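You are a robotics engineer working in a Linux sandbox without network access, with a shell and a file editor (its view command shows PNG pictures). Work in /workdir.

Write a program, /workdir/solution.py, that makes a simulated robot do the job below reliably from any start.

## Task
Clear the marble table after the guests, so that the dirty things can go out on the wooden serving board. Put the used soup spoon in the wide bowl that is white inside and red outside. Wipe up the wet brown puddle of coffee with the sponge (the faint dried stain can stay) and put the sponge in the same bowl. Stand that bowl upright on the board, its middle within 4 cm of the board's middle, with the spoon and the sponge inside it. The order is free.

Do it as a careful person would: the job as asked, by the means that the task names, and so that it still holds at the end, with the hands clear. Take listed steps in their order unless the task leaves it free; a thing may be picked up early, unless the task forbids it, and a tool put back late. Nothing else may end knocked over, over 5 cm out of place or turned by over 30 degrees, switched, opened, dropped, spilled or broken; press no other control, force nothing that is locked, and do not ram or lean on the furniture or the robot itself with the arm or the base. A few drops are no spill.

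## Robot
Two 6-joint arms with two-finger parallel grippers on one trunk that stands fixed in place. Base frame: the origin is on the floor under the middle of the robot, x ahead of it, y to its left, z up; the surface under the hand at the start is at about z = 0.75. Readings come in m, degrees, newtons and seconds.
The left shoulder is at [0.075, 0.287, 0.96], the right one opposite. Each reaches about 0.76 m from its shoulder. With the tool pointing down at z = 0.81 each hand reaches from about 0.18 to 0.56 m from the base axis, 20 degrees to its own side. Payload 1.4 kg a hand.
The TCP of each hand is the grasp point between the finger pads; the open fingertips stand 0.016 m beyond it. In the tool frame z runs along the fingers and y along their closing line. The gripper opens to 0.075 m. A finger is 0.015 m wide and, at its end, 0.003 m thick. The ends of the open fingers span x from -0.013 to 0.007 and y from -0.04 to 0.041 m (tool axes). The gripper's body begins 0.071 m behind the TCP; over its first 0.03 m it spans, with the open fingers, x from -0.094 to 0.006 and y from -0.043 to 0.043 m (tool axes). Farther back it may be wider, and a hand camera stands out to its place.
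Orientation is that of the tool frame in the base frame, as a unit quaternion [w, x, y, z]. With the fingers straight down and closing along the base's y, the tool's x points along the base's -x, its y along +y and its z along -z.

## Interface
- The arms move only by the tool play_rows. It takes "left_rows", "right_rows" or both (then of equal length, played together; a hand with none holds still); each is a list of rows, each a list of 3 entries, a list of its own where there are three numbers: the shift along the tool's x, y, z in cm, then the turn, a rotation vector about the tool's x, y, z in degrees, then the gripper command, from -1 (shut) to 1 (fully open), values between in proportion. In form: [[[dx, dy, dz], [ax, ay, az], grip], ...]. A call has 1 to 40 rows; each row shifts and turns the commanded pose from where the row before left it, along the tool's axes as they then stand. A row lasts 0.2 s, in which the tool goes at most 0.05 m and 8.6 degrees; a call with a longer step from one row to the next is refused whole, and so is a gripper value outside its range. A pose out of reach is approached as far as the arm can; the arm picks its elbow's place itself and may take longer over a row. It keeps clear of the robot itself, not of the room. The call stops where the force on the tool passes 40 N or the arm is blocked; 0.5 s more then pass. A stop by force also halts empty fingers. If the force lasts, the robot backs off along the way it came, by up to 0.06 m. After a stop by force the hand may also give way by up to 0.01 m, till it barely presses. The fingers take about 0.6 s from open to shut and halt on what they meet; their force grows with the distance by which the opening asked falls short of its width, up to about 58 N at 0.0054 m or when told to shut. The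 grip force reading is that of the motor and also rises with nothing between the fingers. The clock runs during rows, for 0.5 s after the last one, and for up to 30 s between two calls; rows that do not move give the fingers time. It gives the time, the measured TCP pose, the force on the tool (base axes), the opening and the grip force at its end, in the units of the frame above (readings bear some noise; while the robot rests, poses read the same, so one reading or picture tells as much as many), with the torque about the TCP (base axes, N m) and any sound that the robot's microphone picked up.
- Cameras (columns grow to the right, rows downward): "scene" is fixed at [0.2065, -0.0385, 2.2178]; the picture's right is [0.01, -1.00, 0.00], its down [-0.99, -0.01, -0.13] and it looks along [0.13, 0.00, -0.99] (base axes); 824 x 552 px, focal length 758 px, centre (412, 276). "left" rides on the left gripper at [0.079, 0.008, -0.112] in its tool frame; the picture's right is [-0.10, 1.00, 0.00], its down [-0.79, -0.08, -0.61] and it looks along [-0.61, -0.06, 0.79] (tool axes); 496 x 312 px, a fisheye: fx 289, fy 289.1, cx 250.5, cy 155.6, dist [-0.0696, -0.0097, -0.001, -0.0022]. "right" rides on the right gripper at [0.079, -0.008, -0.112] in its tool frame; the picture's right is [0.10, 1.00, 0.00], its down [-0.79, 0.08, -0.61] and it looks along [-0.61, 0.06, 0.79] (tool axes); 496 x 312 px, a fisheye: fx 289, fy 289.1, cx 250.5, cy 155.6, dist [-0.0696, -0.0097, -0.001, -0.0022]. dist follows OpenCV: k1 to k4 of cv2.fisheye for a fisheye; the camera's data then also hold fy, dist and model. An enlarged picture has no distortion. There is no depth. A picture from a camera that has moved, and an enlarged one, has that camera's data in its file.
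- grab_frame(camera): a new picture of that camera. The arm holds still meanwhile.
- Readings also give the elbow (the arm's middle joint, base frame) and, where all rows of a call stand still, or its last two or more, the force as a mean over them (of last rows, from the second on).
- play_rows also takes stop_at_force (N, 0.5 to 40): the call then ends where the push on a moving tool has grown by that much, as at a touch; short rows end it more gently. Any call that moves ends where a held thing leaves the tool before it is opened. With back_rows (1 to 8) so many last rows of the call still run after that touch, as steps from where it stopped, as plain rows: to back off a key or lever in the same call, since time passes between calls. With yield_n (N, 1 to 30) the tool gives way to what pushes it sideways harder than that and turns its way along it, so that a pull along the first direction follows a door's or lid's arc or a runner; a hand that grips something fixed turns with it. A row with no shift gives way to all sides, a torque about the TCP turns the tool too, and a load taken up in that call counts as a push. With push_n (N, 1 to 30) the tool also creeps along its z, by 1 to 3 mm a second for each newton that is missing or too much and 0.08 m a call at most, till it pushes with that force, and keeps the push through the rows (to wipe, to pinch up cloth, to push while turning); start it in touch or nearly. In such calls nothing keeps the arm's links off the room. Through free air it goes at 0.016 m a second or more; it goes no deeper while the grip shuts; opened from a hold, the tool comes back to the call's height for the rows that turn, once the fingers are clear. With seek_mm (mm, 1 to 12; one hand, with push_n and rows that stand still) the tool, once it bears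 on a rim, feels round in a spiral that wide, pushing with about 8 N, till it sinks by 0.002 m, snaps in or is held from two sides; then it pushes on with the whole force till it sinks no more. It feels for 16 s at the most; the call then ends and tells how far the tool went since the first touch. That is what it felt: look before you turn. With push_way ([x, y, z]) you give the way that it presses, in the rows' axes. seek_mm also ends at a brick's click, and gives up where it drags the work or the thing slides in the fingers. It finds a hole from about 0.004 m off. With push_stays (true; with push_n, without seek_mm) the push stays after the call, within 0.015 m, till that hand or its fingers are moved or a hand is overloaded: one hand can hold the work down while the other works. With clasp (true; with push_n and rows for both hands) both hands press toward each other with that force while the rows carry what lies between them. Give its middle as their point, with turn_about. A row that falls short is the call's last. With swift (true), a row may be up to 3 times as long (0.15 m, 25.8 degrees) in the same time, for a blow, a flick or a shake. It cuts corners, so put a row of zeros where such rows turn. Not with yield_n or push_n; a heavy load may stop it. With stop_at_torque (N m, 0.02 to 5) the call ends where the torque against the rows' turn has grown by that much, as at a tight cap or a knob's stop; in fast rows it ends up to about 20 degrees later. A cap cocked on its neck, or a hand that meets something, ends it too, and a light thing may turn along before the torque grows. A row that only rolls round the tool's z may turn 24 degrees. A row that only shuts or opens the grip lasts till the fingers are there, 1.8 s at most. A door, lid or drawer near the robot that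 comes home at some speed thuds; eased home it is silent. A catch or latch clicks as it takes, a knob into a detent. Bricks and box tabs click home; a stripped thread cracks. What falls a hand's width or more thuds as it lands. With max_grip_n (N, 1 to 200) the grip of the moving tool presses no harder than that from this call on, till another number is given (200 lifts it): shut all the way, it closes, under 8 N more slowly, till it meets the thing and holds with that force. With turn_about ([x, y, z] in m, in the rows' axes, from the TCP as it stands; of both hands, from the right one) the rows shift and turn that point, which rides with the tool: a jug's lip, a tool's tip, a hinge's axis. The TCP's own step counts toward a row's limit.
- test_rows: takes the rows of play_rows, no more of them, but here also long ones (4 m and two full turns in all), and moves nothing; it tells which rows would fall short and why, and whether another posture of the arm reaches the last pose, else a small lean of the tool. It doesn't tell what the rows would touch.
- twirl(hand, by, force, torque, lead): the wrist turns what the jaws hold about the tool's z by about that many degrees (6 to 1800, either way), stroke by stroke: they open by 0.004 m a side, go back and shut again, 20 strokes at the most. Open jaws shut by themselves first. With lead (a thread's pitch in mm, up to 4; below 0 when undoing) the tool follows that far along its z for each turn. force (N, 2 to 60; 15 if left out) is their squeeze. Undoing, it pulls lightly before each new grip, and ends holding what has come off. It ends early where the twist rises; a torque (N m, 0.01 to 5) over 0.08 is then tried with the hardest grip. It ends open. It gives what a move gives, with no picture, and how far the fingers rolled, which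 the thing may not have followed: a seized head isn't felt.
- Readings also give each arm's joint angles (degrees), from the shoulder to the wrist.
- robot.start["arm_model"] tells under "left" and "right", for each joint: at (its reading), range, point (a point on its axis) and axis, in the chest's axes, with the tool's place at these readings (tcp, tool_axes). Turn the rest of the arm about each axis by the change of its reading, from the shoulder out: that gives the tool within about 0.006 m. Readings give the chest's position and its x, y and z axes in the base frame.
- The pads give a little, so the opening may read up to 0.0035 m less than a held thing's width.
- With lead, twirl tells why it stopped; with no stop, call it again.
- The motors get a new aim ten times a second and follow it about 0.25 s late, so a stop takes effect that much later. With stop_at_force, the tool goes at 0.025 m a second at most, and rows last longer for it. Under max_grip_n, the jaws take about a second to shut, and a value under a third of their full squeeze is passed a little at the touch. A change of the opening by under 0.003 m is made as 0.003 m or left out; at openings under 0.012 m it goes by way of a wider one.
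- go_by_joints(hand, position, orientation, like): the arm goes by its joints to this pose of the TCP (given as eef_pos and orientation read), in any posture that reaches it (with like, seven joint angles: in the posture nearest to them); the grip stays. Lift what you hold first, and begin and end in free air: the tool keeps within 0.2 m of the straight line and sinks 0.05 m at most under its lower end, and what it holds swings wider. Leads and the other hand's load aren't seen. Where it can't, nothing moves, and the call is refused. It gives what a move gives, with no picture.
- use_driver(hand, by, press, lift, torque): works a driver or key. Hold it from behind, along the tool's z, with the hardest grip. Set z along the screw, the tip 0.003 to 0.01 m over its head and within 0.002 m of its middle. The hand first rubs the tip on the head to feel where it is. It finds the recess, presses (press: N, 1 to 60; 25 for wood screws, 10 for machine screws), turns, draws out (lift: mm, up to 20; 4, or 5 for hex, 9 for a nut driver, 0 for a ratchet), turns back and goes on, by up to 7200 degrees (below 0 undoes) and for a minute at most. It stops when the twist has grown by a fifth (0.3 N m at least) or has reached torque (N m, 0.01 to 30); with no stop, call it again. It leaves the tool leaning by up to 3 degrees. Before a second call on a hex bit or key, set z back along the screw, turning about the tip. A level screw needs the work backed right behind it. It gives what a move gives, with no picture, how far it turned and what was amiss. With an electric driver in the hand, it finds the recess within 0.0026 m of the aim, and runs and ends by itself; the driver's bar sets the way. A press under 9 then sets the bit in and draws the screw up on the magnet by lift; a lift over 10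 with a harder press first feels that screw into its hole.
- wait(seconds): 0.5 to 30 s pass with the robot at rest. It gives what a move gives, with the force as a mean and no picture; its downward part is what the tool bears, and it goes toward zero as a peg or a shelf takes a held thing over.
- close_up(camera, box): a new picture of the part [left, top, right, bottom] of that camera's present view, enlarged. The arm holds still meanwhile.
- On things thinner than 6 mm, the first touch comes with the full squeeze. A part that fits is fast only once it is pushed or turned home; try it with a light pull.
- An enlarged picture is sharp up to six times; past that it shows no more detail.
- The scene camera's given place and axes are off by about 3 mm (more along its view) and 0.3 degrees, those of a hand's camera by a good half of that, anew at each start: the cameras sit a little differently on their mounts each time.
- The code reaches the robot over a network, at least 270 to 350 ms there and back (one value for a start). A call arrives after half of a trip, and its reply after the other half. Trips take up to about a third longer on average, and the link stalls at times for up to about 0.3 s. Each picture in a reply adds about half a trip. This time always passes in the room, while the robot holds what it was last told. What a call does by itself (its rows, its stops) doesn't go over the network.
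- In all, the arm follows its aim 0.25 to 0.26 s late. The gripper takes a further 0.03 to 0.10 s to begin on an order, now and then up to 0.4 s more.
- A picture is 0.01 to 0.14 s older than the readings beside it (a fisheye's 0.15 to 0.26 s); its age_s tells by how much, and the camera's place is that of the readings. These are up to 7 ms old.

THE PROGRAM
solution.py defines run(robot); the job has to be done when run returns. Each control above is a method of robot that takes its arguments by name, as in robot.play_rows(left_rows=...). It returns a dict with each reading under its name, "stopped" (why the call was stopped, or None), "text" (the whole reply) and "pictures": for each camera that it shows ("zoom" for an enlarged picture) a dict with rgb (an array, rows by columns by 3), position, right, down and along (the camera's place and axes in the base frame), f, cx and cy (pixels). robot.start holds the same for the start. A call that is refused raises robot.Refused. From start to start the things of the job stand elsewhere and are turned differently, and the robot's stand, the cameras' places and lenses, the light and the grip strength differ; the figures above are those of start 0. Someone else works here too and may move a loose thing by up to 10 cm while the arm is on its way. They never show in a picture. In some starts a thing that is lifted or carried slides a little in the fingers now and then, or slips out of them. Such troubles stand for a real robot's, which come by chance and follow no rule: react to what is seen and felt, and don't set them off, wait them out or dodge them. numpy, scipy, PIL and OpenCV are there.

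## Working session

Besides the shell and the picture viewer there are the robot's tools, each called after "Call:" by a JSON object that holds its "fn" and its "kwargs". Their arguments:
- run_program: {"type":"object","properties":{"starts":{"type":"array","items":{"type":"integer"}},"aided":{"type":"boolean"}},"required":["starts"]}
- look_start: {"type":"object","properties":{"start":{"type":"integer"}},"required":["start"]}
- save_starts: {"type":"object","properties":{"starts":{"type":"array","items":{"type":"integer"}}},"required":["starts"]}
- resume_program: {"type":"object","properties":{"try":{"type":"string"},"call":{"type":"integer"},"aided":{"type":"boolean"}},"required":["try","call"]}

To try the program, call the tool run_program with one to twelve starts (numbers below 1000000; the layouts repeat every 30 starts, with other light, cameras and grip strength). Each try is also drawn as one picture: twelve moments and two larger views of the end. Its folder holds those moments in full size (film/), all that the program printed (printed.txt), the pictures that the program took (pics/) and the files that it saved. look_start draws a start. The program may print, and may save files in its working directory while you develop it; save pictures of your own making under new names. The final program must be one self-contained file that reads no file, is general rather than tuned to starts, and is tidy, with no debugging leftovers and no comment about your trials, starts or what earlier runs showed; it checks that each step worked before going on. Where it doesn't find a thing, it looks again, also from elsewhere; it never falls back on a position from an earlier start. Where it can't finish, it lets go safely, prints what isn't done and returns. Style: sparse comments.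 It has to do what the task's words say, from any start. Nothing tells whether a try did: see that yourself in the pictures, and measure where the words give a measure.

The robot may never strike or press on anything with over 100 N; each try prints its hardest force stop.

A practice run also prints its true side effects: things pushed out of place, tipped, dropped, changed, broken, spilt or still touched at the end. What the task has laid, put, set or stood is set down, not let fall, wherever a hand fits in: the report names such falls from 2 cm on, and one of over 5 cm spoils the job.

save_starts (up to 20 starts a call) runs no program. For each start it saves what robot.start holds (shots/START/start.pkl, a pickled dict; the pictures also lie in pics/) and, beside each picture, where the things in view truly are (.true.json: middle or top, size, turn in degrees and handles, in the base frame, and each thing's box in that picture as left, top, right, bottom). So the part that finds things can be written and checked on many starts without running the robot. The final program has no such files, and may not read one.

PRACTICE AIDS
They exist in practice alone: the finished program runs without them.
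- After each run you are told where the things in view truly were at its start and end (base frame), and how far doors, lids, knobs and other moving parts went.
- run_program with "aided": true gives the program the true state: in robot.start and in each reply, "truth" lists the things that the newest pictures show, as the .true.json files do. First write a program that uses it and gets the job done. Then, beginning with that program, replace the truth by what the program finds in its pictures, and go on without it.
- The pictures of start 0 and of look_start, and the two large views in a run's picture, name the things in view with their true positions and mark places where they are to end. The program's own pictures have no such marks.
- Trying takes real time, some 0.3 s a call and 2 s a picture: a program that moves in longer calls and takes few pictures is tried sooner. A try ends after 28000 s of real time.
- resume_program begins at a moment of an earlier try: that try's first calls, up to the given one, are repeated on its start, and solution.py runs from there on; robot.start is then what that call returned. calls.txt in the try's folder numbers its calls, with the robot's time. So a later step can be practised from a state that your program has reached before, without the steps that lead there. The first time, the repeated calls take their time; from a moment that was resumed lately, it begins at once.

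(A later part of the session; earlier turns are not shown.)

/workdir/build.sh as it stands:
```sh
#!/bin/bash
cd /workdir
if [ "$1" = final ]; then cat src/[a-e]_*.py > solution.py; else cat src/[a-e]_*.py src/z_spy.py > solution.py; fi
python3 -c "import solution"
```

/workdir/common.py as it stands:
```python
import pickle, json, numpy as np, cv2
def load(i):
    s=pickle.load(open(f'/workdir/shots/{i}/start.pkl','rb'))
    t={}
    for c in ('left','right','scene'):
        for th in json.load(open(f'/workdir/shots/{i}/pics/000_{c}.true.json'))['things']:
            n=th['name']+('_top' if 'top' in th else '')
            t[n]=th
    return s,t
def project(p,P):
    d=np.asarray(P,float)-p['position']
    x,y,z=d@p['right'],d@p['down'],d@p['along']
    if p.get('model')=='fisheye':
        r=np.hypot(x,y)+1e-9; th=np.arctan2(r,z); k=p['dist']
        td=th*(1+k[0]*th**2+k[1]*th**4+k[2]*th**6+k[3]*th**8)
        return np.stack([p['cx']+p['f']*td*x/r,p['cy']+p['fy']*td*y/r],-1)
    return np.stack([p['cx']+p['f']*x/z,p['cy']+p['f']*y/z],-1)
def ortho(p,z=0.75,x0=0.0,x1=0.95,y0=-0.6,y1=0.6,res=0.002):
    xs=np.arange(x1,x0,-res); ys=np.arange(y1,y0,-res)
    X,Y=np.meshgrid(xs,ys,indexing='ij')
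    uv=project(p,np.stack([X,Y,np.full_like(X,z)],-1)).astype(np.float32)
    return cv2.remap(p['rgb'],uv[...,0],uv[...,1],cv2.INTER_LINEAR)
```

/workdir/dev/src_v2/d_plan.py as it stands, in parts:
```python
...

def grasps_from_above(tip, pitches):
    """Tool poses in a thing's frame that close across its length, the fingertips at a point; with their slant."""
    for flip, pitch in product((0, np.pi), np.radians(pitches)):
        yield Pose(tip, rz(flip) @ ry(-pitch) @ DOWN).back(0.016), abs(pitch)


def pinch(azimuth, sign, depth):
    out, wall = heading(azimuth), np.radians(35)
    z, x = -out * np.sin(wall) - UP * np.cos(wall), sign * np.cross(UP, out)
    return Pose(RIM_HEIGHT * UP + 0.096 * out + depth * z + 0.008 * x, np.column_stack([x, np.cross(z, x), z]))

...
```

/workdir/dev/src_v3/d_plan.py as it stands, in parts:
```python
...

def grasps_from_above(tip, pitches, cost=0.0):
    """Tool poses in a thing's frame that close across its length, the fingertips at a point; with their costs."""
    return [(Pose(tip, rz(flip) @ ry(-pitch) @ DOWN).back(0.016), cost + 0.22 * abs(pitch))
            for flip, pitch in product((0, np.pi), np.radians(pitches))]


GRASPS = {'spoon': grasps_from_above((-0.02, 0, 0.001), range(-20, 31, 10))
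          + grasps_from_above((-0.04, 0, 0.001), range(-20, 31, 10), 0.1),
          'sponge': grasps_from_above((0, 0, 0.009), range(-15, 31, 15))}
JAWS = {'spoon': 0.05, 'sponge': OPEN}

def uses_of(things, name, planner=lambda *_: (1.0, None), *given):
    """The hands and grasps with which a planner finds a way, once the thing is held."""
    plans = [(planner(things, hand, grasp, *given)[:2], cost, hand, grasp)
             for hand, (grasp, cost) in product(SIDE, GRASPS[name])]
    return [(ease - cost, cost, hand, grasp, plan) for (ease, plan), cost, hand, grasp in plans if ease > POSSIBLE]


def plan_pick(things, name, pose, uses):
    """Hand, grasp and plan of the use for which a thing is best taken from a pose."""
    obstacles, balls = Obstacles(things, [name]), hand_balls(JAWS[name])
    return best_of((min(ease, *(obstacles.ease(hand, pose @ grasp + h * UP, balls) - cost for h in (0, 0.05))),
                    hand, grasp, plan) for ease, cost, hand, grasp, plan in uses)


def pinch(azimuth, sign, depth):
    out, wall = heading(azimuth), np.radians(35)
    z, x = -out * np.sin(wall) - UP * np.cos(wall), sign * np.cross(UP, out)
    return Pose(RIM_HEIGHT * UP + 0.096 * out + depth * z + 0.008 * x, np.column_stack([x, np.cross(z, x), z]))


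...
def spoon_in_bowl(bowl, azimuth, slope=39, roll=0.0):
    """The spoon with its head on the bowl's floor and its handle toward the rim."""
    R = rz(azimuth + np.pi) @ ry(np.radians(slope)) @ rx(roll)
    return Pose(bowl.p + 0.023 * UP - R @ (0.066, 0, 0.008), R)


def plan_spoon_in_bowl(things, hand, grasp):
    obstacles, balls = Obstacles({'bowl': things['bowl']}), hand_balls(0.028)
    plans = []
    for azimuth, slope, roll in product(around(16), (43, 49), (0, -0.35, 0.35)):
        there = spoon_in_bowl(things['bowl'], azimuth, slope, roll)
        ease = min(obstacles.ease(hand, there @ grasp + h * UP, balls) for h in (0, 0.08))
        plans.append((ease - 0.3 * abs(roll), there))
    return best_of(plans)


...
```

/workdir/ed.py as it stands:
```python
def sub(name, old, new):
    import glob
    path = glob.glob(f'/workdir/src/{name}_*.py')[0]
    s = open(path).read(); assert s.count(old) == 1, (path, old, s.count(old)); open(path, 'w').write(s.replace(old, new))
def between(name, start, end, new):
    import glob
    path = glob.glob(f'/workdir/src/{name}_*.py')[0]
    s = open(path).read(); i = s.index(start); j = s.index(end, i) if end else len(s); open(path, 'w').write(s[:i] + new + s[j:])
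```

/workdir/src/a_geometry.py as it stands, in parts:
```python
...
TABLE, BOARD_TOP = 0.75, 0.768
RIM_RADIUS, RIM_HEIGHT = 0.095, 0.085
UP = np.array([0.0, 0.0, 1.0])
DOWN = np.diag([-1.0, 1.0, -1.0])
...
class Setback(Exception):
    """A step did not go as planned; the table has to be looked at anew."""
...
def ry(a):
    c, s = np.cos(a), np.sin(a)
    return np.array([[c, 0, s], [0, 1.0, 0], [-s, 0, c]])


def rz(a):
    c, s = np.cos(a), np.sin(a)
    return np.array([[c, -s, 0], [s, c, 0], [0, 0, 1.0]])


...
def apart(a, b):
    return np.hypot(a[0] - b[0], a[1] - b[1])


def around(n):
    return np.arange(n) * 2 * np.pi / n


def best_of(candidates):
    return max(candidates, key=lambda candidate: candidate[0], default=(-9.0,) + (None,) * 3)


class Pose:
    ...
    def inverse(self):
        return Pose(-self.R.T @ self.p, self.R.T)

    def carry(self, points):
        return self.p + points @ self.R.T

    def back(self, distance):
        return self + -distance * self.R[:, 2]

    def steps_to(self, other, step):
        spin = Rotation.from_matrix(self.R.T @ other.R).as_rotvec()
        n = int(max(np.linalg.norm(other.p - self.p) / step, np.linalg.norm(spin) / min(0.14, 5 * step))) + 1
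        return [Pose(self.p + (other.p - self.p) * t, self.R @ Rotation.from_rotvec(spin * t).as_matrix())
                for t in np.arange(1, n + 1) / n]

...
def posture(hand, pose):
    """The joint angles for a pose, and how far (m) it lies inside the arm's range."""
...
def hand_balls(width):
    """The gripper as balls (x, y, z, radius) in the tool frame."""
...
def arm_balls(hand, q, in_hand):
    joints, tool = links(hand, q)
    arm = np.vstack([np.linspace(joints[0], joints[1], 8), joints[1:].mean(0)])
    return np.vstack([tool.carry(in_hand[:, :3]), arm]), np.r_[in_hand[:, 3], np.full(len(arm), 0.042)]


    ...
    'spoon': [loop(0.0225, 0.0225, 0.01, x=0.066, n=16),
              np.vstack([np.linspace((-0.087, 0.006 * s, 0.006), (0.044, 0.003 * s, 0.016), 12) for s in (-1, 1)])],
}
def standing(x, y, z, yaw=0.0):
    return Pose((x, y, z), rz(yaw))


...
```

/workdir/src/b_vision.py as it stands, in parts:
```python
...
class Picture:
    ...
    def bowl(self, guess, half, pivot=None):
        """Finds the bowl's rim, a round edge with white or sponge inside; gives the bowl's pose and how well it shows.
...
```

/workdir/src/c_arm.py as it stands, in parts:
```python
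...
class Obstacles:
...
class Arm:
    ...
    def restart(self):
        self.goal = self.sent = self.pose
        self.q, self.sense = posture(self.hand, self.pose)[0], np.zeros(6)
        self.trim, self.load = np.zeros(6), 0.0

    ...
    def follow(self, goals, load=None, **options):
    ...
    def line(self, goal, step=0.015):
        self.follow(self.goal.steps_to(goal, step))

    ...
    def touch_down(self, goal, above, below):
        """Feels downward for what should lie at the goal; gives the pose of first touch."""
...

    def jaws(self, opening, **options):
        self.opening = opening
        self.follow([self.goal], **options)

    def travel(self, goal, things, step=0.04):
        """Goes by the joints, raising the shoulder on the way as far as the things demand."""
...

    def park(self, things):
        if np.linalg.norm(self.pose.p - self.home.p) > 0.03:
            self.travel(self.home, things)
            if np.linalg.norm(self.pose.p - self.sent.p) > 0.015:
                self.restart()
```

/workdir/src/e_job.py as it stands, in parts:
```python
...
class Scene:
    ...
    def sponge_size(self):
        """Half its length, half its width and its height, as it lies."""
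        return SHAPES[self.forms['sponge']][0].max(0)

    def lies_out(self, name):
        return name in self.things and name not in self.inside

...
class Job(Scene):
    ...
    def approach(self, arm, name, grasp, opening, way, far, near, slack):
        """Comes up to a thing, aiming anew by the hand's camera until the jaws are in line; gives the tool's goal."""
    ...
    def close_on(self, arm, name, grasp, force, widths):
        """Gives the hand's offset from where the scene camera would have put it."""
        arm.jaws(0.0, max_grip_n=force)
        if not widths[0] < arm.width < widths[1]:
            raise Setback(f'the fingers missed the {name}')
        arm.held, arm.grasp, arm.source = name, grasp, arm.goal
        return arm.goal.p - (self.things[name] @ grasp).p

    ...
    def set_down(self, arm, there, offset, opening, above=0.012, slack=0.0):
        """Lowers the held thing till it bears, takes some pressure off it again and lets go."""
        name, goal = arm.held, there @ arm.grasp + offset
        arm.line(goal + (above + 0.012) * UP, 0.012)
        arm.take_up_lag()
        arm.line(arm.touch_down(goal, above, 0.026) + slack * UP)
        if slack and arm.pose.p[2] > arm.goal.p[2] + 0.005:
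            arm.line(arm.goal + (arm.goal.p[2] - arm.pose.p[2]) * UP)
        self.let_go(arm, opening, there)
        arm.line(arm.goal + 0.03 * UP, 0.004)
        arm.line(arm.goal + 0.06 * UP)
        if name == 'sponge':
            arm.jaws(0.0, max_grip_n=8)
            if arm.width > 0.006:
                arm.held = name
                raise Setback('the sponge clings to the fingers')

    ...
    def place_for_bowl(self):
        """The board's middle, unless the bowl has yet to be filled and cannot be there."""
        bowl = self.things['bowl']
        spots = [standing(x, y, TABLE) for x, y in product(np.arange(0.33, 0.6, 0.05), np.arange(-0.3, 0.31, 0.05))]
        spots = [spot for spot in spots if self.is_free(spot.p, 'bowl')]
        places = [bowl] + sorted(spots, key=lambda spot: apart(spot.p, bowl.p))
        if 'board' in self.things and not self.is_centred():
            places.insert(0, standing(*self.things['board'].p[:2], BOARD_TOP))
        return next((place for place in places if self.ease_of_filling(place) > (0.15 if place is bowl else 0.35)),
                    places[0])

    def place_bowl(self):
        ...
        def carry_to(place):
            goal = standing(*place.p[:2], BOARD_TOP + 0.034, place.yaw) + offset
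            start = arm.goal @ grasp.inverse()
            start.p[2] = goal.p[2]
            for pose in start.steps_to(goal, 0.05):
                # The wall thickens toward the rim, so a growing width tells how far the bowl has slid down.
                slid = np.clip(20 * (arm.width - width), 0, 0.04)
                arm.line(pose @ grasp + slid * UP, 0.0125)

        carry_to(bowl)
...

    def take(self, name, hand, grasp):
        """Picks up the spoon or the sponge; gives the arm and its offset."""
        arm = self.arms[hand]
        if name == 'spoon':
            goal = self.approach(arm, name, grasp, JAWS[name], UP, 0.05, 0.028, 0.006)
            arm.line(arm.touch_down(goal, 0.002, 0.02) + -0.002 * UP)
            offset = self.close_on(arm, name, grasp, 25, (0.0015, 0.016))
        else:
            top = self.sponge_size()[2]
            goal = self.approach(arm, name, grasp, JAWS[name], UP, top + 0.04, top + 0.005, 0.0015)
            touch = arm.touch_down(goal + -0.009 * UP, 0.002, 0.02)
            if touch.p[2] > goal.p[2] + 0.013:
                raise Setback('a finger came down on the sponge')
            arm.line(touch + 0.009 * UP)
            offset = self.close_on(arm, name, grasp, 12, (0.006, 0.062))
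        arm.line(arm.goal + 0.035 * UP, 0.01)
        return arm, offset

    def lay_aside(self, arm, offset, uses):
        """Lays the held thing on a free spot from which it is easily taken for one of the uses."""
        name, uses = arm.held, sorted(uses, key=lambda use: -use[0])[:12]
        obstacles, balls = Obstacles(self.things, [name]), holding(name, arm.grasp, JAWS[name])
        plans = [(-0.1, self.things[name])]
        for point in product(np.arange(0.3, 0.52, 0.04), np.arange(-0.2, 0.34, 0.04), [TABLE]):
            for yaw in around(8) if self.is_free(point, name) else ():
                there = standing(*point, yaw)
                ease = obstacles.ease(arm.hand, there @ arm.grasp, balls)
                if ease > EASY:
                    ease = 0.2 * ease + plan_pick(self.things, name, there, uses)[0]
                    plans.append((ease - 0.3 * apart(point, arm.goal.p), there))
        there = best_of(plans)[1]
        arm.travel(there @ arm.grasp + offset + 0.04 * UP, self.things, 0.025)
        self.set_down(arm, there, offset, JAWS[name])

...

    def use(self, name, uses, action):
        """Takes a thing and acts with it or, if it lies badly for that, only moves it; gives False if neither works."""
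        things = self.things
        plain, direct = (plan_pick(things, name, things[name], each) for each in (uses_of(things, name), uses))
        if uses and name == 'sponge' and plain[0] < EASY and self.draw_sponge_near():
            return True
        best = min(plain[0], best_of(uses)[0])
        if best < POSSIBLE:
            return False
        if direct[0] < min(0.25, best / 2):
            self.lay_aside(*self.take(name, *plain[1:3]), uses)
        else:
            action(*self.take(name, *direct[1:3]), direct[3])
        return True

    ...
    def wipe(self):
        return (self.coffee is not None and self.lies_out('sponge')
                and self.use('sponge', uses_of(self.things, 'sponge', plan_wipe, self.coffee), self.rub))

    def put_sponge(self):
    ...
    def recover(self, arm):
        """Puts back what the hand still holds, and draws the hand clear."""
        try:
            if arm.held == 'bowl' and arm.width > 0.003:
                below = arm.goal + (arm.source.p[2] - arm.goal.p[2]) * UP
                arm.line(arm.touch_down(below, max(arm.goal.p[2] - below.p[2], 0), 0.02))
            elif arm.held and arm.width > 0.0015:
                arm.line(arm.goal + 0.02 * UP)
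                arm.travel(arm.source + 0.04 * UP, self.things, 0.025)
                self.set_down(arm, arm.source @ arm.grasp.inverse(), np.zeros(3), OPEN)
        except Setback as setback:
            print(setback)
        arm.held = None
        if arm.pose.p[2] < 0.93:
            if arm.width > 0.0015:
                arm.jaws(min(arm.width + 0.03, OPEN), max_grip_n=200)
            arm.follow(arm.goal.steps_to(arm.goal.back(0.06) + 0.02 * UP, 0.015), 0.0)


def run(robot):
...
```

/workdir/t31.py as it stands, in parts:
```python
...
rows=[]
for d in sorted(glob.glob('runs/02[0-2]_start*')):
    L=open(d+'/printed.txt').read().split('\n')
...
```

```bash
cd /workdir && cp -r src dev/src_v4 && cat > t32.py <<'EOF'
from lib import *
from common import load
import sys
def go(xs,slopes):
    global GRASPS
    GRASPS['spoon']=sum((grasps_from_above((x,0,.001),range(-20,31,10),c) for x,c in xs),[])
    def plan(things, hand, grasp):
        obstacles, balls = Obstacles({'bowl': things['bowl']}), hand_balls(0.028)
        plans = []
        for azimuth, slope, roll in product(around(16), slopes, (0, -0.35, 0.35)):
            there = spoon_in_bowl(things['bowl'], azimuth, slope, roll)
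            ease = min(obstacles.ease(hand, there @ grasp + h * UP, balls) for h in (0, 0.08))
            plans.append((ease - 0.3 * abs(roll), there))
        return best_of(plans)
    out=[]
    for i in range(20):
        s,T=load(i)
        g=lambda n:[v for k,v in T.items() if n in k and 'centre' in v][0]
        b=[v for k,v in T.items() if 'board' in k][0]; bp=b.get('top') or b['centre']
        sp=g('spoon')
        th={'bowl':standing(*bp[:2],BOARD_TOP) if i!=12 else standing(*g('bowl')['centre'][:2],TABLE),'board':standing(*bp[:2],TABLE,np.radians(b['yaw'])),'spoon':standing(*sp['centre'][:2],TABLE,np.radians(sp['yaw']))}
        u=uses_of(th,'spoon',plan)
        e,h,gr,there=plan_pick(th,'spoon',th['spoon'],u)
        pl=plan_pick(th,'spoon',th['spoon'],uses_of(th,'spoon'))[0]
        if e<0: out.append(f'{i}: none (plain {pl:.2f} use {best_of(u)[0]:.2f})'); continue
        tip=gr.carry(np.array([0,0,.016]))
        gap=Obstacles({'bowl':th['bowl']}).gap(*arm_balls(h,posture(h,there@gr)[0],hand_balls(.028)))
        out.append(f'{i}: {e:.2f} {h[0]} x{tip[0]*1000:.0f} p{np.degrees(np.arctan2(gr.R[0,2],-gr.R[2,2])):.0f} s{-np.degrees(np.arcsin(there.R[2,0])):.0f} gap{gap*1000:.0f}')
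    print(xs,slopes); print('  '+'\n  '.join(' | '.join(f'{o:34s}' for o in out[k:k+4]) for k in range(0,20,4)))
go([(-.02,0),(-.04,.1)],(43,49))
go([(.005,0)],(43,49))
go([(.005,0)],(43,49,55))
go([(.0,0),(-.012,.2)],(43,49,55))
EOF
python3 t32.py
```

```text
[(-0.02, 0), (-0.04, 0.1)] (43, 49)
  0: 0.76 r x-40 p0 s49 gap17        | 1: 0.96 r x-20 p10 s49 gap26       | 2: 0.56 r x-20 p0 s43 gap11        | 3: 0.96 r x-20 p10 s49 gap20      
  4: 0.96 r x-20 p10 s49 gap26       | 5: 0.78 r x-20 p30 s49 gap20       | 6: 0.38 r x-20 p20 s49 gap18       | 7: 0.77 r x-20 p0 s43 gap15       
  8: 0.56 r x-20 p0 s43 gap11        | 9: 0.76 r x-40 p0 s49 gap17        | 10: 0.96 r x-20 p10 s49 gap20      | 11: 0.96 r x-20 p10 s49 gap26     
  12: 0.71 l x-20 p20 s49 gap18      | 13: 0.33 r x-20 p0 s43 gap15       | 14: 0.76 r x-40 p0 s49 gap17       | 15: 0.78 r x-20 p30 s49 gap20     
  16: 0.96 r x-20 p10 s49 gap26      | 17: 0.96 r x-20 p10 s49 gap20      | 18: 0.94 r x-20 p10 s49 gap26      | 19: 0.96 r x-20 p10 s49 gap20     
[(0.005, 0)] (43, 49)
  0: 0.95 r x5 p10 s43 gap20         | 1: 0.95 r x5 p10 s43 gap20         | 2: 0.59 r x5 p10 s43 gap20         | 3: 0.92 r x5 p20 s43 gap21        
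  4: 0.95 r x5 p10 s43 gap20         | 5: 0.64 r x5 p30 s43 gap17         | 6: 0.33 r x5 p10 s43 gap14         | 7: 0.32 r x5 p10 s43 gap7         
  8: 0.34 r x5 p10 s43 gap20         | 9: 0.92 r x5 p10 s43 gap20         | 10: 0.92 r x5 p20 s43 gap21        | 11: 0.95 r x5 p10 s43 gap20       
  12: 0.62 l x5 p30 s43 gap17        | 13: 0.19 r x5 p10 s43 gap7         | 14: 0.95 r x5 p10 s43 gap20        | 15: 0.64 r x5 p30 s43 gap17       
  16: 0.95 r x5 p10 s43 gap20        | 17: 0.92 r x5 p20 s43 gap21        | 18: 0.82 r x5 p20 s49 gap24        | 19: 0.92 r x5 p20 s43 gap21       
[(0.005, 0)] (43, 49, 55)
  0: 0.95 r x5 p10 s43 gap20         | 1: 0.95 r x5 p10 s43 gap20         | 2: 0.59 r x5 p10 s43 gap20         | 3: 0.92 r x5 p20 s43 gap21        
  4: 0.95 r x5 p10 s43 gap20         | 5: 0.64 r x5 p30 s43 gap17         | 6: 0.37 r x5 p10 s55 gap8          | 7: 0.32 r x5 p10 s43 gap7         
  8: 0.34 r x5 p10 s43 gap20         | 9: 0.92 r x5 p10 s43 gap20         | 10: 0.92 r x5 p20 s43 gap21        | 11: 0.95 r x5 p10 s43 gap20       
  12: 0.62 l x5 p30 s43 gap17        | 13: 0.19 r x5 p10 s43 gap7         | 14: 0.95 r x5 p10 s43 gap20        | 15: 0.64 r x5 p30 s43 gap17       
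  16: 0.95 r x5 p10 s43 gap20        | 17: 0.92 r x5 p20 s43 gap21        | 18: 0.92 r x5 p20 s55 gap25        | 19: 0.92 r x5 p20 s43 gap21       
[(0.0, 0), (-0.012, 0.2)] (43, 49, 55)
  0: 0.86 r x0 p10 s43 gap21         | 1: 0.96 r x0 p10 s43 gap21         | 2: 0.66 r x0 p10 s43 gap21         | 3: 0.92 r x0 p20 s43 gap20        
  4: 0.96 r x0 p10 s43 gap21         | 5: 0.72 r x0 p30 s49 gap19         | 6: 0.40 r x0 p10 s55 gap9          | 7: 0.42 r x0 p10 s43 gap11        
  8: 0.25 r x0 p10 s43 gap21         | 9: 0.84 r x0 p10 s43 gap21         | 10: 0.92 r x0 p20 s43 gap20        | 11: 0.96 r x0 p10 s43 gap21       
  12: 0.64 l x0 p30 s49 gap19        | 13: 0.21 r x-12 p0 s43 gap9        | 14: 0.96 r x0 p10 s43 gap21        | 15: 0.72 r x0 p30 s49 gap19       
  16: 0.96 r x0 p10 s43 gap21        | 17: 0.92 r x0 p20 s43 gap20        | 18: 0.92 r x0 p20 s55 gap28        | 19: 0.92 r x0 p20 s43 gap20       
```

```bash
cd /workdir && python3 - <<'EOF'
from ed import *
sub('a', "np.linspace((-0.087, 0.006 * s, 0.006), (0.044, 0.003 * s, 0.016), 12)", "np.linspace((-0.087, 0.006 * s, 0.003), (0.044, 0.003 * s, 0.016), 12)")
between('d', "def grasps_from_above", "JAWS = {'spoon'", '''def grasps_from_above(tip, pitches):
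    """Tool poses in a thing's frame that close across its length, the fingertips at a point; with their costs."""
    return [(Pose(tip, rz(flip) @ ry(-pitch) @ DOWN).back(0.016), 0.22 * abs(pitch))
            for flip, pitch in product((0, np.pi), np.radians(pitches))]


# The spoon's handle arches highest near the neck, so it lies deepest between the fingers there.
GRASPS = {'spoon': grasps_from_above((0.005, 0, 0.001), range(-20, 31, 10)),
          'sponge': grasps_from_above((0, 0, 0.009), range(-15, 31, 15))}
''')
sub('d', "    return Pose(RIM_HEIGHT * UP + 0.096 * out + depth * z + 0.008 * x, np.column_stack([x, np.cross(z, x), z]))",
         "    return Pose((RIM_HEIGHT + 0.004) * UP + 0.09 * out + depth * z + 0.008 * x, np.column_stack([x, np.cross(z, x), z]))")
sub('d', "product(around(16), (43, 49), (0, -0.35, 0.35))", "product(around(24), (43, 50), (0, -0.35, 0.35))")
sub('c', '''    def jaws(self, opening, **options):''', '''    def ease_off(self, touch, height):
        """Rises from a touch by a little, and sinks again by what the joints overshoot."""
        self.line(touch + height * UP)
        excess = self.pose.p[2] - self.goal.p[2]
        if height > 0 and excess > 0.004:
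            self.line(self.goal + -excess * UP)

    def jaws(self, opening, **options):''')
sub('c', '''    def park(self, things):
        if np.linalg.norm(self.pose.p - self.home.p) > 0.03:
            self.travel(self.home, things)
            if np.linalg.norm(self.pose.p - self.sent.p) > 0.015:
                self.restart()
''', '''    def check_drift(self):
        """A stop under load leaves the commanded pose unknown; empty and in free air, the hand shows it."""
        drift = self.sent.inverse() @ self.pose
        if np.linalg.norm(drift.p) > 0.018 or Rotation.from_matrix(drift.R).magnitude() > 0.045:
            self.restart()

    def park(self, things):
        if np.linalg.norm(self.pose.p - self.home.p) > 0.03:
            self.travel(self.home, things)
            self.check_drift()
''')
sub('e', '''        arm.line(arm.touch_down(goal, above, 0.026) + slack * UP)
        if slack and arm.pose.p[2] > arm.goal.p[2] + 0.005:
            arm.line(arm.goal + (arm.goal.p[2] - arm.pose.p[2]) * UP)
''', '''        arm.ease_off(arm.touch_down(goal, above, 0.026), slack)
''')
sub('e', '''        places = [bowl] + sorted(spots, key=lambda spot: apart(spot.p, bowl.p))
''', '''        board = self.things.get('board', bowl)
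        places = [bowl] + sorted(spots, key=lambda spot: apart(spot.p, bowl.p) + apart(spot.p, board.p))
''')
sub('e', "places.insert(0, standing(*self.things['board'].p[:2], BOARD_TOP))", "places.insert(0, standing(*board.p[:2], BOARD_TOP))")
sub('e', '''                slid = np.clip(20 * (arm.width - width), 0, 0.04)
                arm.line(pose @ grasp + slid * UP, 0.0125)
''', '''                stop = pose @ grasp + np.clip(20 * (arm.width - width), 0, 0.04) * UP
                # Coming down onto each stop lets the joints' friction bear part of the load.
                arm.follow(arm.goal.steps_to(stop + 0.004 * UP, 0.0125) + [stop])
''')
between('e', "    def take(self, name, hand, grasp):", "    def lay_aside(", '''    def take(self, name, hand, grasp, clearance=0.003):
        """Picks up the spoon, or the sponge with the fingertips clear of its underside; gives the arm and its offset."""
        arm = self.arms[hand]
        if name == 'spoon':
            goal = self.approach(arm, name, grasp, JAWS[name], UP, 0.05, 0.028, 0.006)
            arm.ease_off(arm.touch_down(goal, 0.002, 0.02), -0.002)
            offset = self.close_on(arm, name, grasp, 25, (0.0015, 0.016))
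        else:
            top = self.sponge_size()[2]
            goal = self.approach(arm, name, grasp, JAWS[name], UP, top + 0.04, top + 0.005, 0.0015)
            touch = arm.touch_down(goal + -0.009 * UP, 0.002, 0.02)
            if touch.p[2] > goal.p[2] + 0.013:
                raise Setback('a finger came down on the sponge')
            arm.ease_off(touch, clearance)
            offset = self.close_on(arm, name, grasp, 12, (0.006, 0.062))
        width = arm.width
        arm.line(arm.goal + 0.035 * UP, 0.01)
        if arm.width < 0.8 * width - 0.001:
            raise Setback(f'the {name} is slipping')
        return arm, offset

''')
sub('e', "    def use(self, name, uses, action):", "    def use(self, name, uses, action, **how):")
sub('e', "            action(*self.take(name, *direct[1:3]), direct[3])", "            action(*self.take(name, *direct[1:3], **how), direct[3])")
sub('e', "if direct[0] < min(0.25, best / 2):", "if direct[0] < min(0.35, best / 2):")
sub('e', '''        return (self.coffee is not None and self.lies_out('sponge')
                and self.use('sponge', uses_of(self.things, 'sponge', plan_wipe, self.coffee), self.rub))
''', '''        return (self.coffee is not None and self.lies_out('sponge')
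                and self.use('sponge', uses_of(self.things, 'sponge', plan_wipe, self.coffee), self.rub, clearance=0.009))
''')
sub('e', '''            arm.follow(arm.goal.steps_to(arm.goal.back(0.06) + 0.02 * UP, 0.015), 0.0)
''', '''            arm.follow(arm.goal.steps_to(arm.goal.back(0.06) + 0.02 * UP, 0.015), 0.0)
        arm.check_drift()
''')
EOF
./build.sh; awk 'length>120{print FILENAME": "FNR}' src/[a-e]*.py
```

```text
src/b_vision.py: 143
src/e_job.py: 277
src/e_job.py: 377
```

Call:
{"fn": "run_program", "kwargs": {"starts": [102,67,98,73,96,69,65,90,92,104,75,78], "aided": true}}

```text
start 102: the program ran to its end; ended at 273 s after 136 calls; force stops 0; side effects: none; picture: runs/033_start102/film.png
truly, at the start (base frame, m): soup spoon middle [0.399, -0.092, 0.759], turned -64.0 degrees; noodle bowl middle [0.545, 0.028, 0.792], turned 44.0 degrees; sponge middle [0.476, 0.289, 0.766]; wooden serving board top [0.73, -0.114, 0.768], turned -125.0 degrees
truly, at the end (base frame, m): soup spoon middle [0.723, -0.145, 0.827], turned 77.0 degrees; noodle bowl middle [0.727, -0.102, 0.81], turned 65.0 degrees; sponge middle [0.739, -0.093, 0.83]; wooden serving board top [0.73, -0.114, 0.768], turned -125.0 degrees
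................................................................................................................................................................................................................................................................................................................................................................................................................................................................................................................................................................................................................................................................................................................................................................................................................................................................................................................................................................................................................................................................................................................................................................................................................................................................................................................................................................................................................................................................................................................................................................................................................................................................................................................................................................................................................................................................................................................................................................................................................................................................................................................................................................................................................................................................................................................................................................................................................................................................................................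...................................................................................................

start 67: the program ran to its end; ended at 328 s after 169 calls; force stops 0; side effects: none; picture: runs/033_start67/film.png
truly, at the start (base frame, m): soup spoon middle [0.411, 0.025, 0.759], turned 90.0 degrees; noodle bowl middle [0.553, 0.024, 0.792], turned -8.0 degrees; sponge middle [0.533, 0.215, 0.766]; wooden serving board top [0.414, -0.205, 0.768], turned 171.0 degrees; wooden serving board middle [0.414, -0.205, 0.759], turned 171.0 degrees
truly, at the end (base frame, m): soup spoon middle [0.433, -0.147, 0.832], turned -118.0 degrees; noodle bowl middle [0.411, -0.202, 0.81], turned -17.0 degrees; sponge middle [0.402, -0.206, 0.829]; wooden serving board top [0.414, -0.205, 0.768], turned 171.0 degrees; wooden serving board middle [0.414, -0.205, 0.759], turned 171.0 degrees
..............................................................................................................................................................................................................................................................................................................................................................................................................................................................................................................................................................................................................................................................................................................................................................................................................................................................................................................................................................................................................................................................................................................................................................................................................................................................................................................................................................................................................................................................................................................................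.....................................................................................................................................................................................................................................................................................................................................................................................................................................................................................................................................................................................................................................................................................................................................................................................................................................................................................................................................................................................................................................................................

start 98: the program ran to its end; ended at 265 s after 143 calls; force stops 0; side effects: none; picture: runs/033_start98/film.png
truly, at the start (base frame, m): soup spoon middle [0.398, 0.005, 0.759], turned -89.0 degrees; noodle bowl middle [0.576, -0.019, 0.792], turned 88.0 degrees; sponge middle [0.618, 0.199, 0.766]; wooden serving board top [0.52, -0.247, 0.768], turned 171.0 degrees; wooden serving board middle [0.52, -0.247, 0.759], turned 171.0 degrees
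truly, at the end (base frame, m): soup spoon middle [0.534, -0.203, 0.83], turned -115.0 degrees; noodle bowl middle [0.517, -0.251, 0.81], turned 78.0 degrees; sponge middle [0.515, -0.264, 0.836]
.........................................................................................................................................................................................................................................................................................................................................................................................................................................................................................................................................................................................................................................................................................................................................................................................................................................................................................................................................................................................................................................................................................................................................................................................................................................................................................................................................................................................................................................................................................................................................................................................................................................................................................................................................................................................................................................................................................................................................................................................................................................................................................................................................................................................................................................................................................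..........................................................................................................................................................................................................................................................................................................

start 73: the program ran to its end; ended at 312 s after 167 calls; force stops 0; side effects: none; picture: runs/033_start73/film.png
truly, at the start (base frame, m): soup spoon middle [0.381, 0.059, 0.759], turned 165.0 degrees; noodle bowl middle [0.602, -0.002, 0.792], turned -7.0 degrees; sponge middle [0.597, 0.299, 0.766]; wooden serving board top [0.448, -0.256, 0.768], turned -172.0 degrees; wooden serving board middle [0.448, -0.256, 0.759], turned -172.0 degrees
truly, at the end (base frame, m): soup spoon middle [0.449, -0.198, 0.831], turned -100.0 degrees; noodle bowl middle [0.445, -0.254, 0.81], turned -37.0 degrees; sponge middle [0.44, -0.261, 0.828]; wooden serving board top [0.448, -0.256, 0.768], turned -172.0 degrees; wooden serving board middle [0.448, -0.256, 0.759], turned -172.0 degrees
..................................................................................................................................................................................................................................................................................................................................................................................................................................................................................................................................................................................................................................................................................................................................................................................................................................................................................................................................................................................................................................................................................................................................................................................................................................................................................................................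.................................................................................................................................................................................................................................................................................................................................................................................................................................................................................................................................................................................................................................................................................................................................................................................................................................................................................................................................................................................................................................................................................................................................................................................................................................................................................

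start 96: the program ran to its end; ended at 264 s after 145 calls; force stops 0; side effects: none; picture: runs/033_start96/film.png
truly, at the start (base frame, m): soup spoon middle [0.339, -0.037, 0.759], turned -57.0 degrees; noodle bowl middle [0.499, 0.083, 0.792], turned -46.0 degrees; sponge middle [0.525, 0.309, 0.766]; wooden serving board top [0.624, -0.173, 0.768], turned 43.0 degrees
truly, at the end (base frame, m): soup spoon middle [0.637, -0.126, 0.83], turned -116.0 degrees; noodle bowl middle [0.614, -0.174, 0.81], turned -75.0 degrees; sponge middle [0.615, -0.185, 0.827]
.............................................................................................................................................................................................................................................................................................................................................................................................................................................................................................................................................................................................................................................................................................................................................................................................................................................................................................................................................................................................................................................................................................................................................................................................................................................................................................................................................................................................................................................................................................................................................................................................................................................................................................................................................................................................................................................................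......................................................................................................................................................................................................................................................................................................................................................................................................................................................................................................................................................................................................................................................................................................................................

start 69: the program ran to its end; ended at 290 s after 159 calls; force stops 0; side effects: none; picture: runs/033_start69/film.png
truly, at the start (base frame, m): soup spoon middle [0.391, -0.006, 0.759], turned -79.0 degrees; noodle bowl middle [0.54, -0.02, 0.792], turned 180.0 degrees; sponge middle [0.654, 0.158, 0.766]; wooden serving board top [0.404, -0.256, 0.768], turned 12.0 degrees; wooden serving board middle [0.404, -0.256, 0.759], turned 12.0 degrees
truly, at the end (base frame, m): soup spoon middle [0.436, -0.317, 0.835], turned 124.0 degrees; noodle bowl middle [0.404, -0.26, 0.81], turned 149.0 degrees; sponge middle [0.403, -0.25, 0.825]; wooden serving board top [0.404, -0.256, 0.768], turned 12.0 degrees; wooden serving board middle [0.404, -0.256, 0.759], turned 12.0 degrees
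................................................................................................................................................................................................................................................................................................................................................................................................................................................................................................................................................................................................................................................................................................................................................................................................................................................................................................................................................................................................................................................................................................................................................................................................................................................................................................................................................................................................................................................................................................................................................................................................................................................................................................................................................................................................................................................................................................................................................................................................................................................................................................................................................................................................................................................................................................................................................................................................................................................................................................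...................................................................................................

start 65: the program ran to its end; ended at 295 s after 160 calls; force stops 0; side effects: none; picture: runs/033_start65/film.png
truly, at the start (base frame, m): soup spoon middle [0.333, 0.076, 0.759], turned 97.0 degrees; noodle bowl middle [0.654, 0.026, 0.792], turned 149.0 degrees; sponge middle [0.636, 0.245, 0.766]; wooden serving board top [0.551, -0.219, 0.768], turned 8.0 degrees; wooden serving board middle [0.551, -0.219, 0.759], turned 8.0 degrees
truly, at the end (base frame, m): soup spoon middle [0.511, -0.152, 0.835], turned -48.0 degrees; noodle bowl middle [0.549, -0.205, 0.81], turned 138.0 degrees; sponge middle [0.553, -0.215, 0.824]; wooden serving board top [0.551, -0.219, 0.768], turned 8.0 degrees
..............................................................................................................................................................................................................................................................................................................................................................................................................................................................................................................................................................................................................................................................................................................................................................................................................................................................................................................................................................................................................................................................................................................................................................................................................................................................................................................................................................................................................................................................................................................................................................................................................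.....................................................................................................................................................................................................................................................................................................................................................................................................................................................................................................................................................................................................................................................................................................................................................................................................................................................................................................................................................................................

start 90: the program ran to its end; ended at 284 s after 154 calls; force stops 0; side effects: none; picture: runs/033_start90/film.png
truly, at the start (base frame, m): soup spoon middle [0.303, 0.024, 0.759], turned -121.0 degrees; noodle bowl middle [0.596, -0.012, 0.792], turned 85.0 degrees; sponge middle [0.676, 0.177, 0.766]; wooden serving board top [0.52, -0.222, 0.768], turned 176.0 degrees; wooden serving board middle [0.52, -0.222, 0.759], turned 176.0 degrees
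truly, at the end (base frame, m): soup spoon middle [0.569, -0.207, 0.83], turned -166.0 degrees; noodle bowl middle [0.519, -0.225, 0.81], turned 76.0 degrees; sponge middle [0.513, -0.234, 0.826]; wooden serving board top [0.52, -0.222, 0.768], turned 176.0 degrees
...................................................................................................................................................................................................................................................................................................................................................................................................................................................................................................................................................................................................................................................................................................................................................................................................................................................................................................................................................................................................................................................................................................................................................................................................................................................................................................................................................................................................................................................................................................................................................................................................................................................................................................................................................................................................................................................................................................................................................................................................................................................................................................................................................................................................................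................................................................................................................................................................................................................................................................................................................................................................................

start 92: the program ran to its end; ended at 299 s after 159 calls; force stops 0; side effects: none; picture: runs/033_start92/film.png
truly, at the start (base frame, m): soup spoon middle [0.313, -0.025, 0.759], turned -12.0 degrees; noodle bowl middle [0.555, 0.019, 0.792], turned 87.0 degrees; sponge middle [0.63, 0.207, 0.766]; wooden serving board top [0.528, -0.264, 0.768], turned -1.0 degrees; wooden serving board middle [0.528, -0.264, 0.759], turned -1.0 degrees
truly, at the end (base frame, m): soup spoon middle [0.578, -0.231, 0.832], turned -152.0 degrees; noodle bowl middle [0.529, -0.258, 0.81], turned 56.0 degrees; sponge middle [0.507, -0.249, 0.823]; wooden serving board middle [0.528, -0.264, 0.759], turned -1.0 degrees
...........................................................................................................................................................................................................................................................................................................................................................................................................................................................................................................................................................................................................................................................................................................................................................................................................................................................................................................................................................................................................................................................................................................................................................................................................................................................................................................................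........................................................................................................................................................................................................................................................................................................................................................................................................................................................................................................................................................................................................................................................................................................................................................................................................................................................................................................................................................................................................................................................................................................................................................................................................................................................................

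start 104: the program ran to its end; ended at 380 s after 195 calls; force stops 0; side effects: none; picture: runs/033_start104/film.png
truly, at the start (base frame, m): soup spoon middle [0.305, 0.029, 0.759], turned -87.0 degrees; noodle bowl middle [0.54, -0.07, 0.792], turned 180.0 degrees; sponge middle [0.553, 0.216, 0.766]; wooden serving board top [0.534, -0.349, 0.768], turned -17.0 degrees
truly, at the end (base frame, m): soup spoon middle [0.592, -0.36, 0.834], turned 138.0 degrees; noodle bowl middle [0.532, -0.336, 0.81], turned 148.0 degrees; sponge middle [0.527, -0.335, 0.822]; wooden serving board middle [0.534, -0.349, 0.759], turned -17.0 degrees
...................................................................................................................................................................................................................................................................................................................................................................................................................................................................................................................................................................................................................................................................................................................................................................................................................................................................................................................................................................................................................................................................................................................................................................................................................................................................................................................................................................................................................................................................................................................................................................................................................................................................................................................................................................................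................................................................................................................................................................................................................................................................................................................................................................................................................................................................................................................................................................................................................................................................................................................................................................................................................

start 75: the program ran to its end; ended at 308 s after 166 calls; force stops 0; side effects: none; picture: runs/033_start75/film.png
truly, at the start (base frame, m): soup spoon middle [0.357, 0.001, 0.759], turned 55.0 degrees; noodle bowl middle [0.665, 0.027, 0.792], turned 173.0 degrees; sponge middle [0.642, 0.261, 0.766]; wooden serving board top [0.556, -0.204, 0.768], turned 6.0 degrees; wooden serving board middle [0.556, -0.204, 0.759], turned 6.0 degrees
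truly, at the end (base frame, m): soup spoon middle [0.58, -0.251, 0.832], turned 119.0 degrees; noodle bowl middle [0.553, -0.202, 0.81], turned 161.0 degrees; sponge middle [0.557, -0.192, 0.829]
.........................................................................................................................................................................................................................................................................................................................................................................................................................................................................................................................................................................................................................................................................................................................................................................................................................................................................................................................................................................................................................................................................................................................................................................................................................................................................................................................................................................................................................................................................................................................................................................................................................................................................................................................................................................................................................................................................................................................................................................................................................................................................................................................................................................................................................................................................................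..........................................................................................................................................................................................................................................................................................................

start 78: the program ran to its end; ended at 257 s after 138 calls; force stops 0; side effects: none; picture: runs/033_start78/film.png
truly, at the start (base frame, m): soup spoon middle [0.321, -0.042, 0.759], turned -171.0 degrees; noodle bowl middle [0.554, 0.004, 0.792], turned 100.0 degrees; sponge middle [0.533, 0.185, 0.766]; wooden serving board top [0.575, -0.236, 0.768], turned 12.0 degrees; wooden serving board middle [0.575, -0.236, 0.759], turned 12.0 degrees
truly, at the end (base frame, m): soup spoon middle [0.615, -0.183, 0.833], turned -143.0 degrees; noodle bowl middle [0.578, -0.233, 0.81], turned 66.0 degrees; sponge middle [0.578, -0.24, 0.821]; wooden serving board top [0.575, -0.236, 0.768], turned 12.0 degrees
..................................................................................................................................................................................................................................................................................................................................................................................................................................................................................................................................................................................................................................................................................................................................................................................................................................................................................................................................................................................................................................................................................................................................................................................................................................................................................................................................................................................................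.................................................................................................................................................................................................................................................................................................................................................................................................................................................................................................................................................................................................................................................................................................................................................................................................................................................................................................................................................................................................................................................................................................................................................................................................
```

```bash
cd /workdir && for d in runs/033_*; do echo "== $d"; grep -v '^[#=. -]' $d/printed.txt | grep -v '^$' | cut -c1-150;  awk '/plan_pick spoon/{s=1} /plan_pick sponge|plan_bowl/{s=0} s&&/jaws<close_on/{print}' $d/printed.txt | cut -c1-120; done; sed -i 's/02\[0-2\]_start/033_start/' t31.py; python3 t31.py; python3 falls.py runs/033
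```

```text
== runs/033_start102
All done.
#16 30s l jaws<close_on p[399 -64 764] err[3 0 4] rot[-0.1 -0.2 0.5] F[2 -3 -0] w7.2 g41 
== runs/033_start104
the sponge clings to the fingers
the right arm fell short
the right arm fell short
All done.
#40 84s r jaws<close_on p[298 46 768] err[0 0 4] rot[-0.4 -0.4 0.5] F[-1 -3 -1] w6.5 g45 
== runs/033_start65
the spoon is not where it was
All done.
#48 103s r jaws<close_on p[322 120 778] err[3 -2 4] rot[-0.1 -0.5 -0.6] F[2 1 0] w5.3 g26 
== runs/033_start67
All done.
#40 85s l jaws<close_on p[404 23 769] err[1 -3 4] rot[0.1 -0.4 0.2] F[4 -3 0] w6.7 g47 
#64 128s r jaws<close_on p[360 45 772] err[0 2 4] rot[0.3 -0.2 0.6] F[-1 -1 0] w6.1 g47 
== runs/033_start69
All done.
#39 74s r jaws<close_on p[390 -18 772] err[2 -0 4] rot[0.2 -0.1 -0.1] F[-0 1 0] w6.4 g46 
== runs/033_start73
All done.
#40 75s l jaws<close_on p[382 56 771] err[4 -2 5] rot[-0.3 -0.4 -0.3] F[0 0 0] w6.6 g52 
#64 116s r jaws<close_on p[384 43 770] err[1 -1 3] rot[0.3 -0.2 -0.3] F[-2 0 -0] w6.2 g50 
== runs/033_start75
All done.
#39 80s r jaws<close_on p[364 5 769] err[1 -1 3] rot[0.0 0.0 -0.2] F[1 0 0] w5.6 g26 
== runs/033_start78
All done.
#38 70s r jaws<close_on p[328 -40 772] err[4 3 4] rot[0.5 -0.5 -0.1] F[-1 -1 -0] w7.2 g45 
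== runs/033_start90
All done.
#38 74s r jaws<close_on p[303 18 775] err[0 2 5] rot[0.3 -0.4 -0.1] F[-1 -3 2] w6.4 g51 
== runs/033_start92
All done.
#39 78s r jaws<close_on p[301 -6 770] err[-1 1 2] rot[-0.1 -0.1 0.4] F[-1 -1 -0] w6.7 g44 
== runs/033_start96
All done.
#40 80s r jaws<close_on p[325 -27 768] err[-1 1 3] rot[-0.3 0.0 -0.1] F[-1 -2 0] w7.2 g23 
== runs/033_start98
All done.
#38 77s r jaws<close_on p[399 -10 771] err[-2 -3 1] rot[-0.1 0.5 -0.3] F[4 5 2] w6.2 g46 
033_start102 r shift along normal 5.5 w 10.6 lag 47 rot 8.4 reach 0.60 lift err [-0. -2. -9.] 
033_start104 r shift along normal 7.9 w 10.5 lag 52 rot 9.4 reach 0.55 lift err [ 3. -0.  0.] 
033_start65 r shift along normal 6.8 w 10.3 lag 62 rot 10.1 reach 0.69 lift err [-1. -0. -8.] 
033_start67 r shift along normal 4.5 w 10.3 lag 54 rot 9.4 reach 0.61 lift err [ 2.  2. -2.] 
033_start69 r shift along normal -2.5 w 11.2 lag 52 rot 9.3 reach 0.56 lift err [-1.  1. -1.] 
033_start73 r shift along normal 2.2 w 10.5 lag 57 rot 9.7 reach 0.63 lift err [-0.  1. -3.] 
033_start75 r shift along normal 0.9 w 10.6 lag 63 rot 10.1 reach 0.70 lift err [ 1.  0. -6.] 
033_start78 r shift along normal 2.4 w 10.3 lag 54 rot 9.5 reach 0.59 lift err [ 1.  0. -1.] 
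033_start90 r shift along normal 1.7 w 10.0 lag 57 rot 9.7 reach 0.62 lift err [ 0. -1. -3.] 
033_start92 r shift along normal 8.6 w 10.4 lag 56 rot 9.8 reach 0.60 lift err [ 2.  1. -1.] 
033_start96 r shift along normal 8.1 w 10.6 lag 55 rot 9.6 reach 0.59 lift err [ 2. -0. -2.] 
033_start98 r shift along normal 1.5 w 10.4 lag 55 rot 9.6 reach 0.59 lift err [-0.  0. -3.] 
3.972090295189496 3.338751254806779
```

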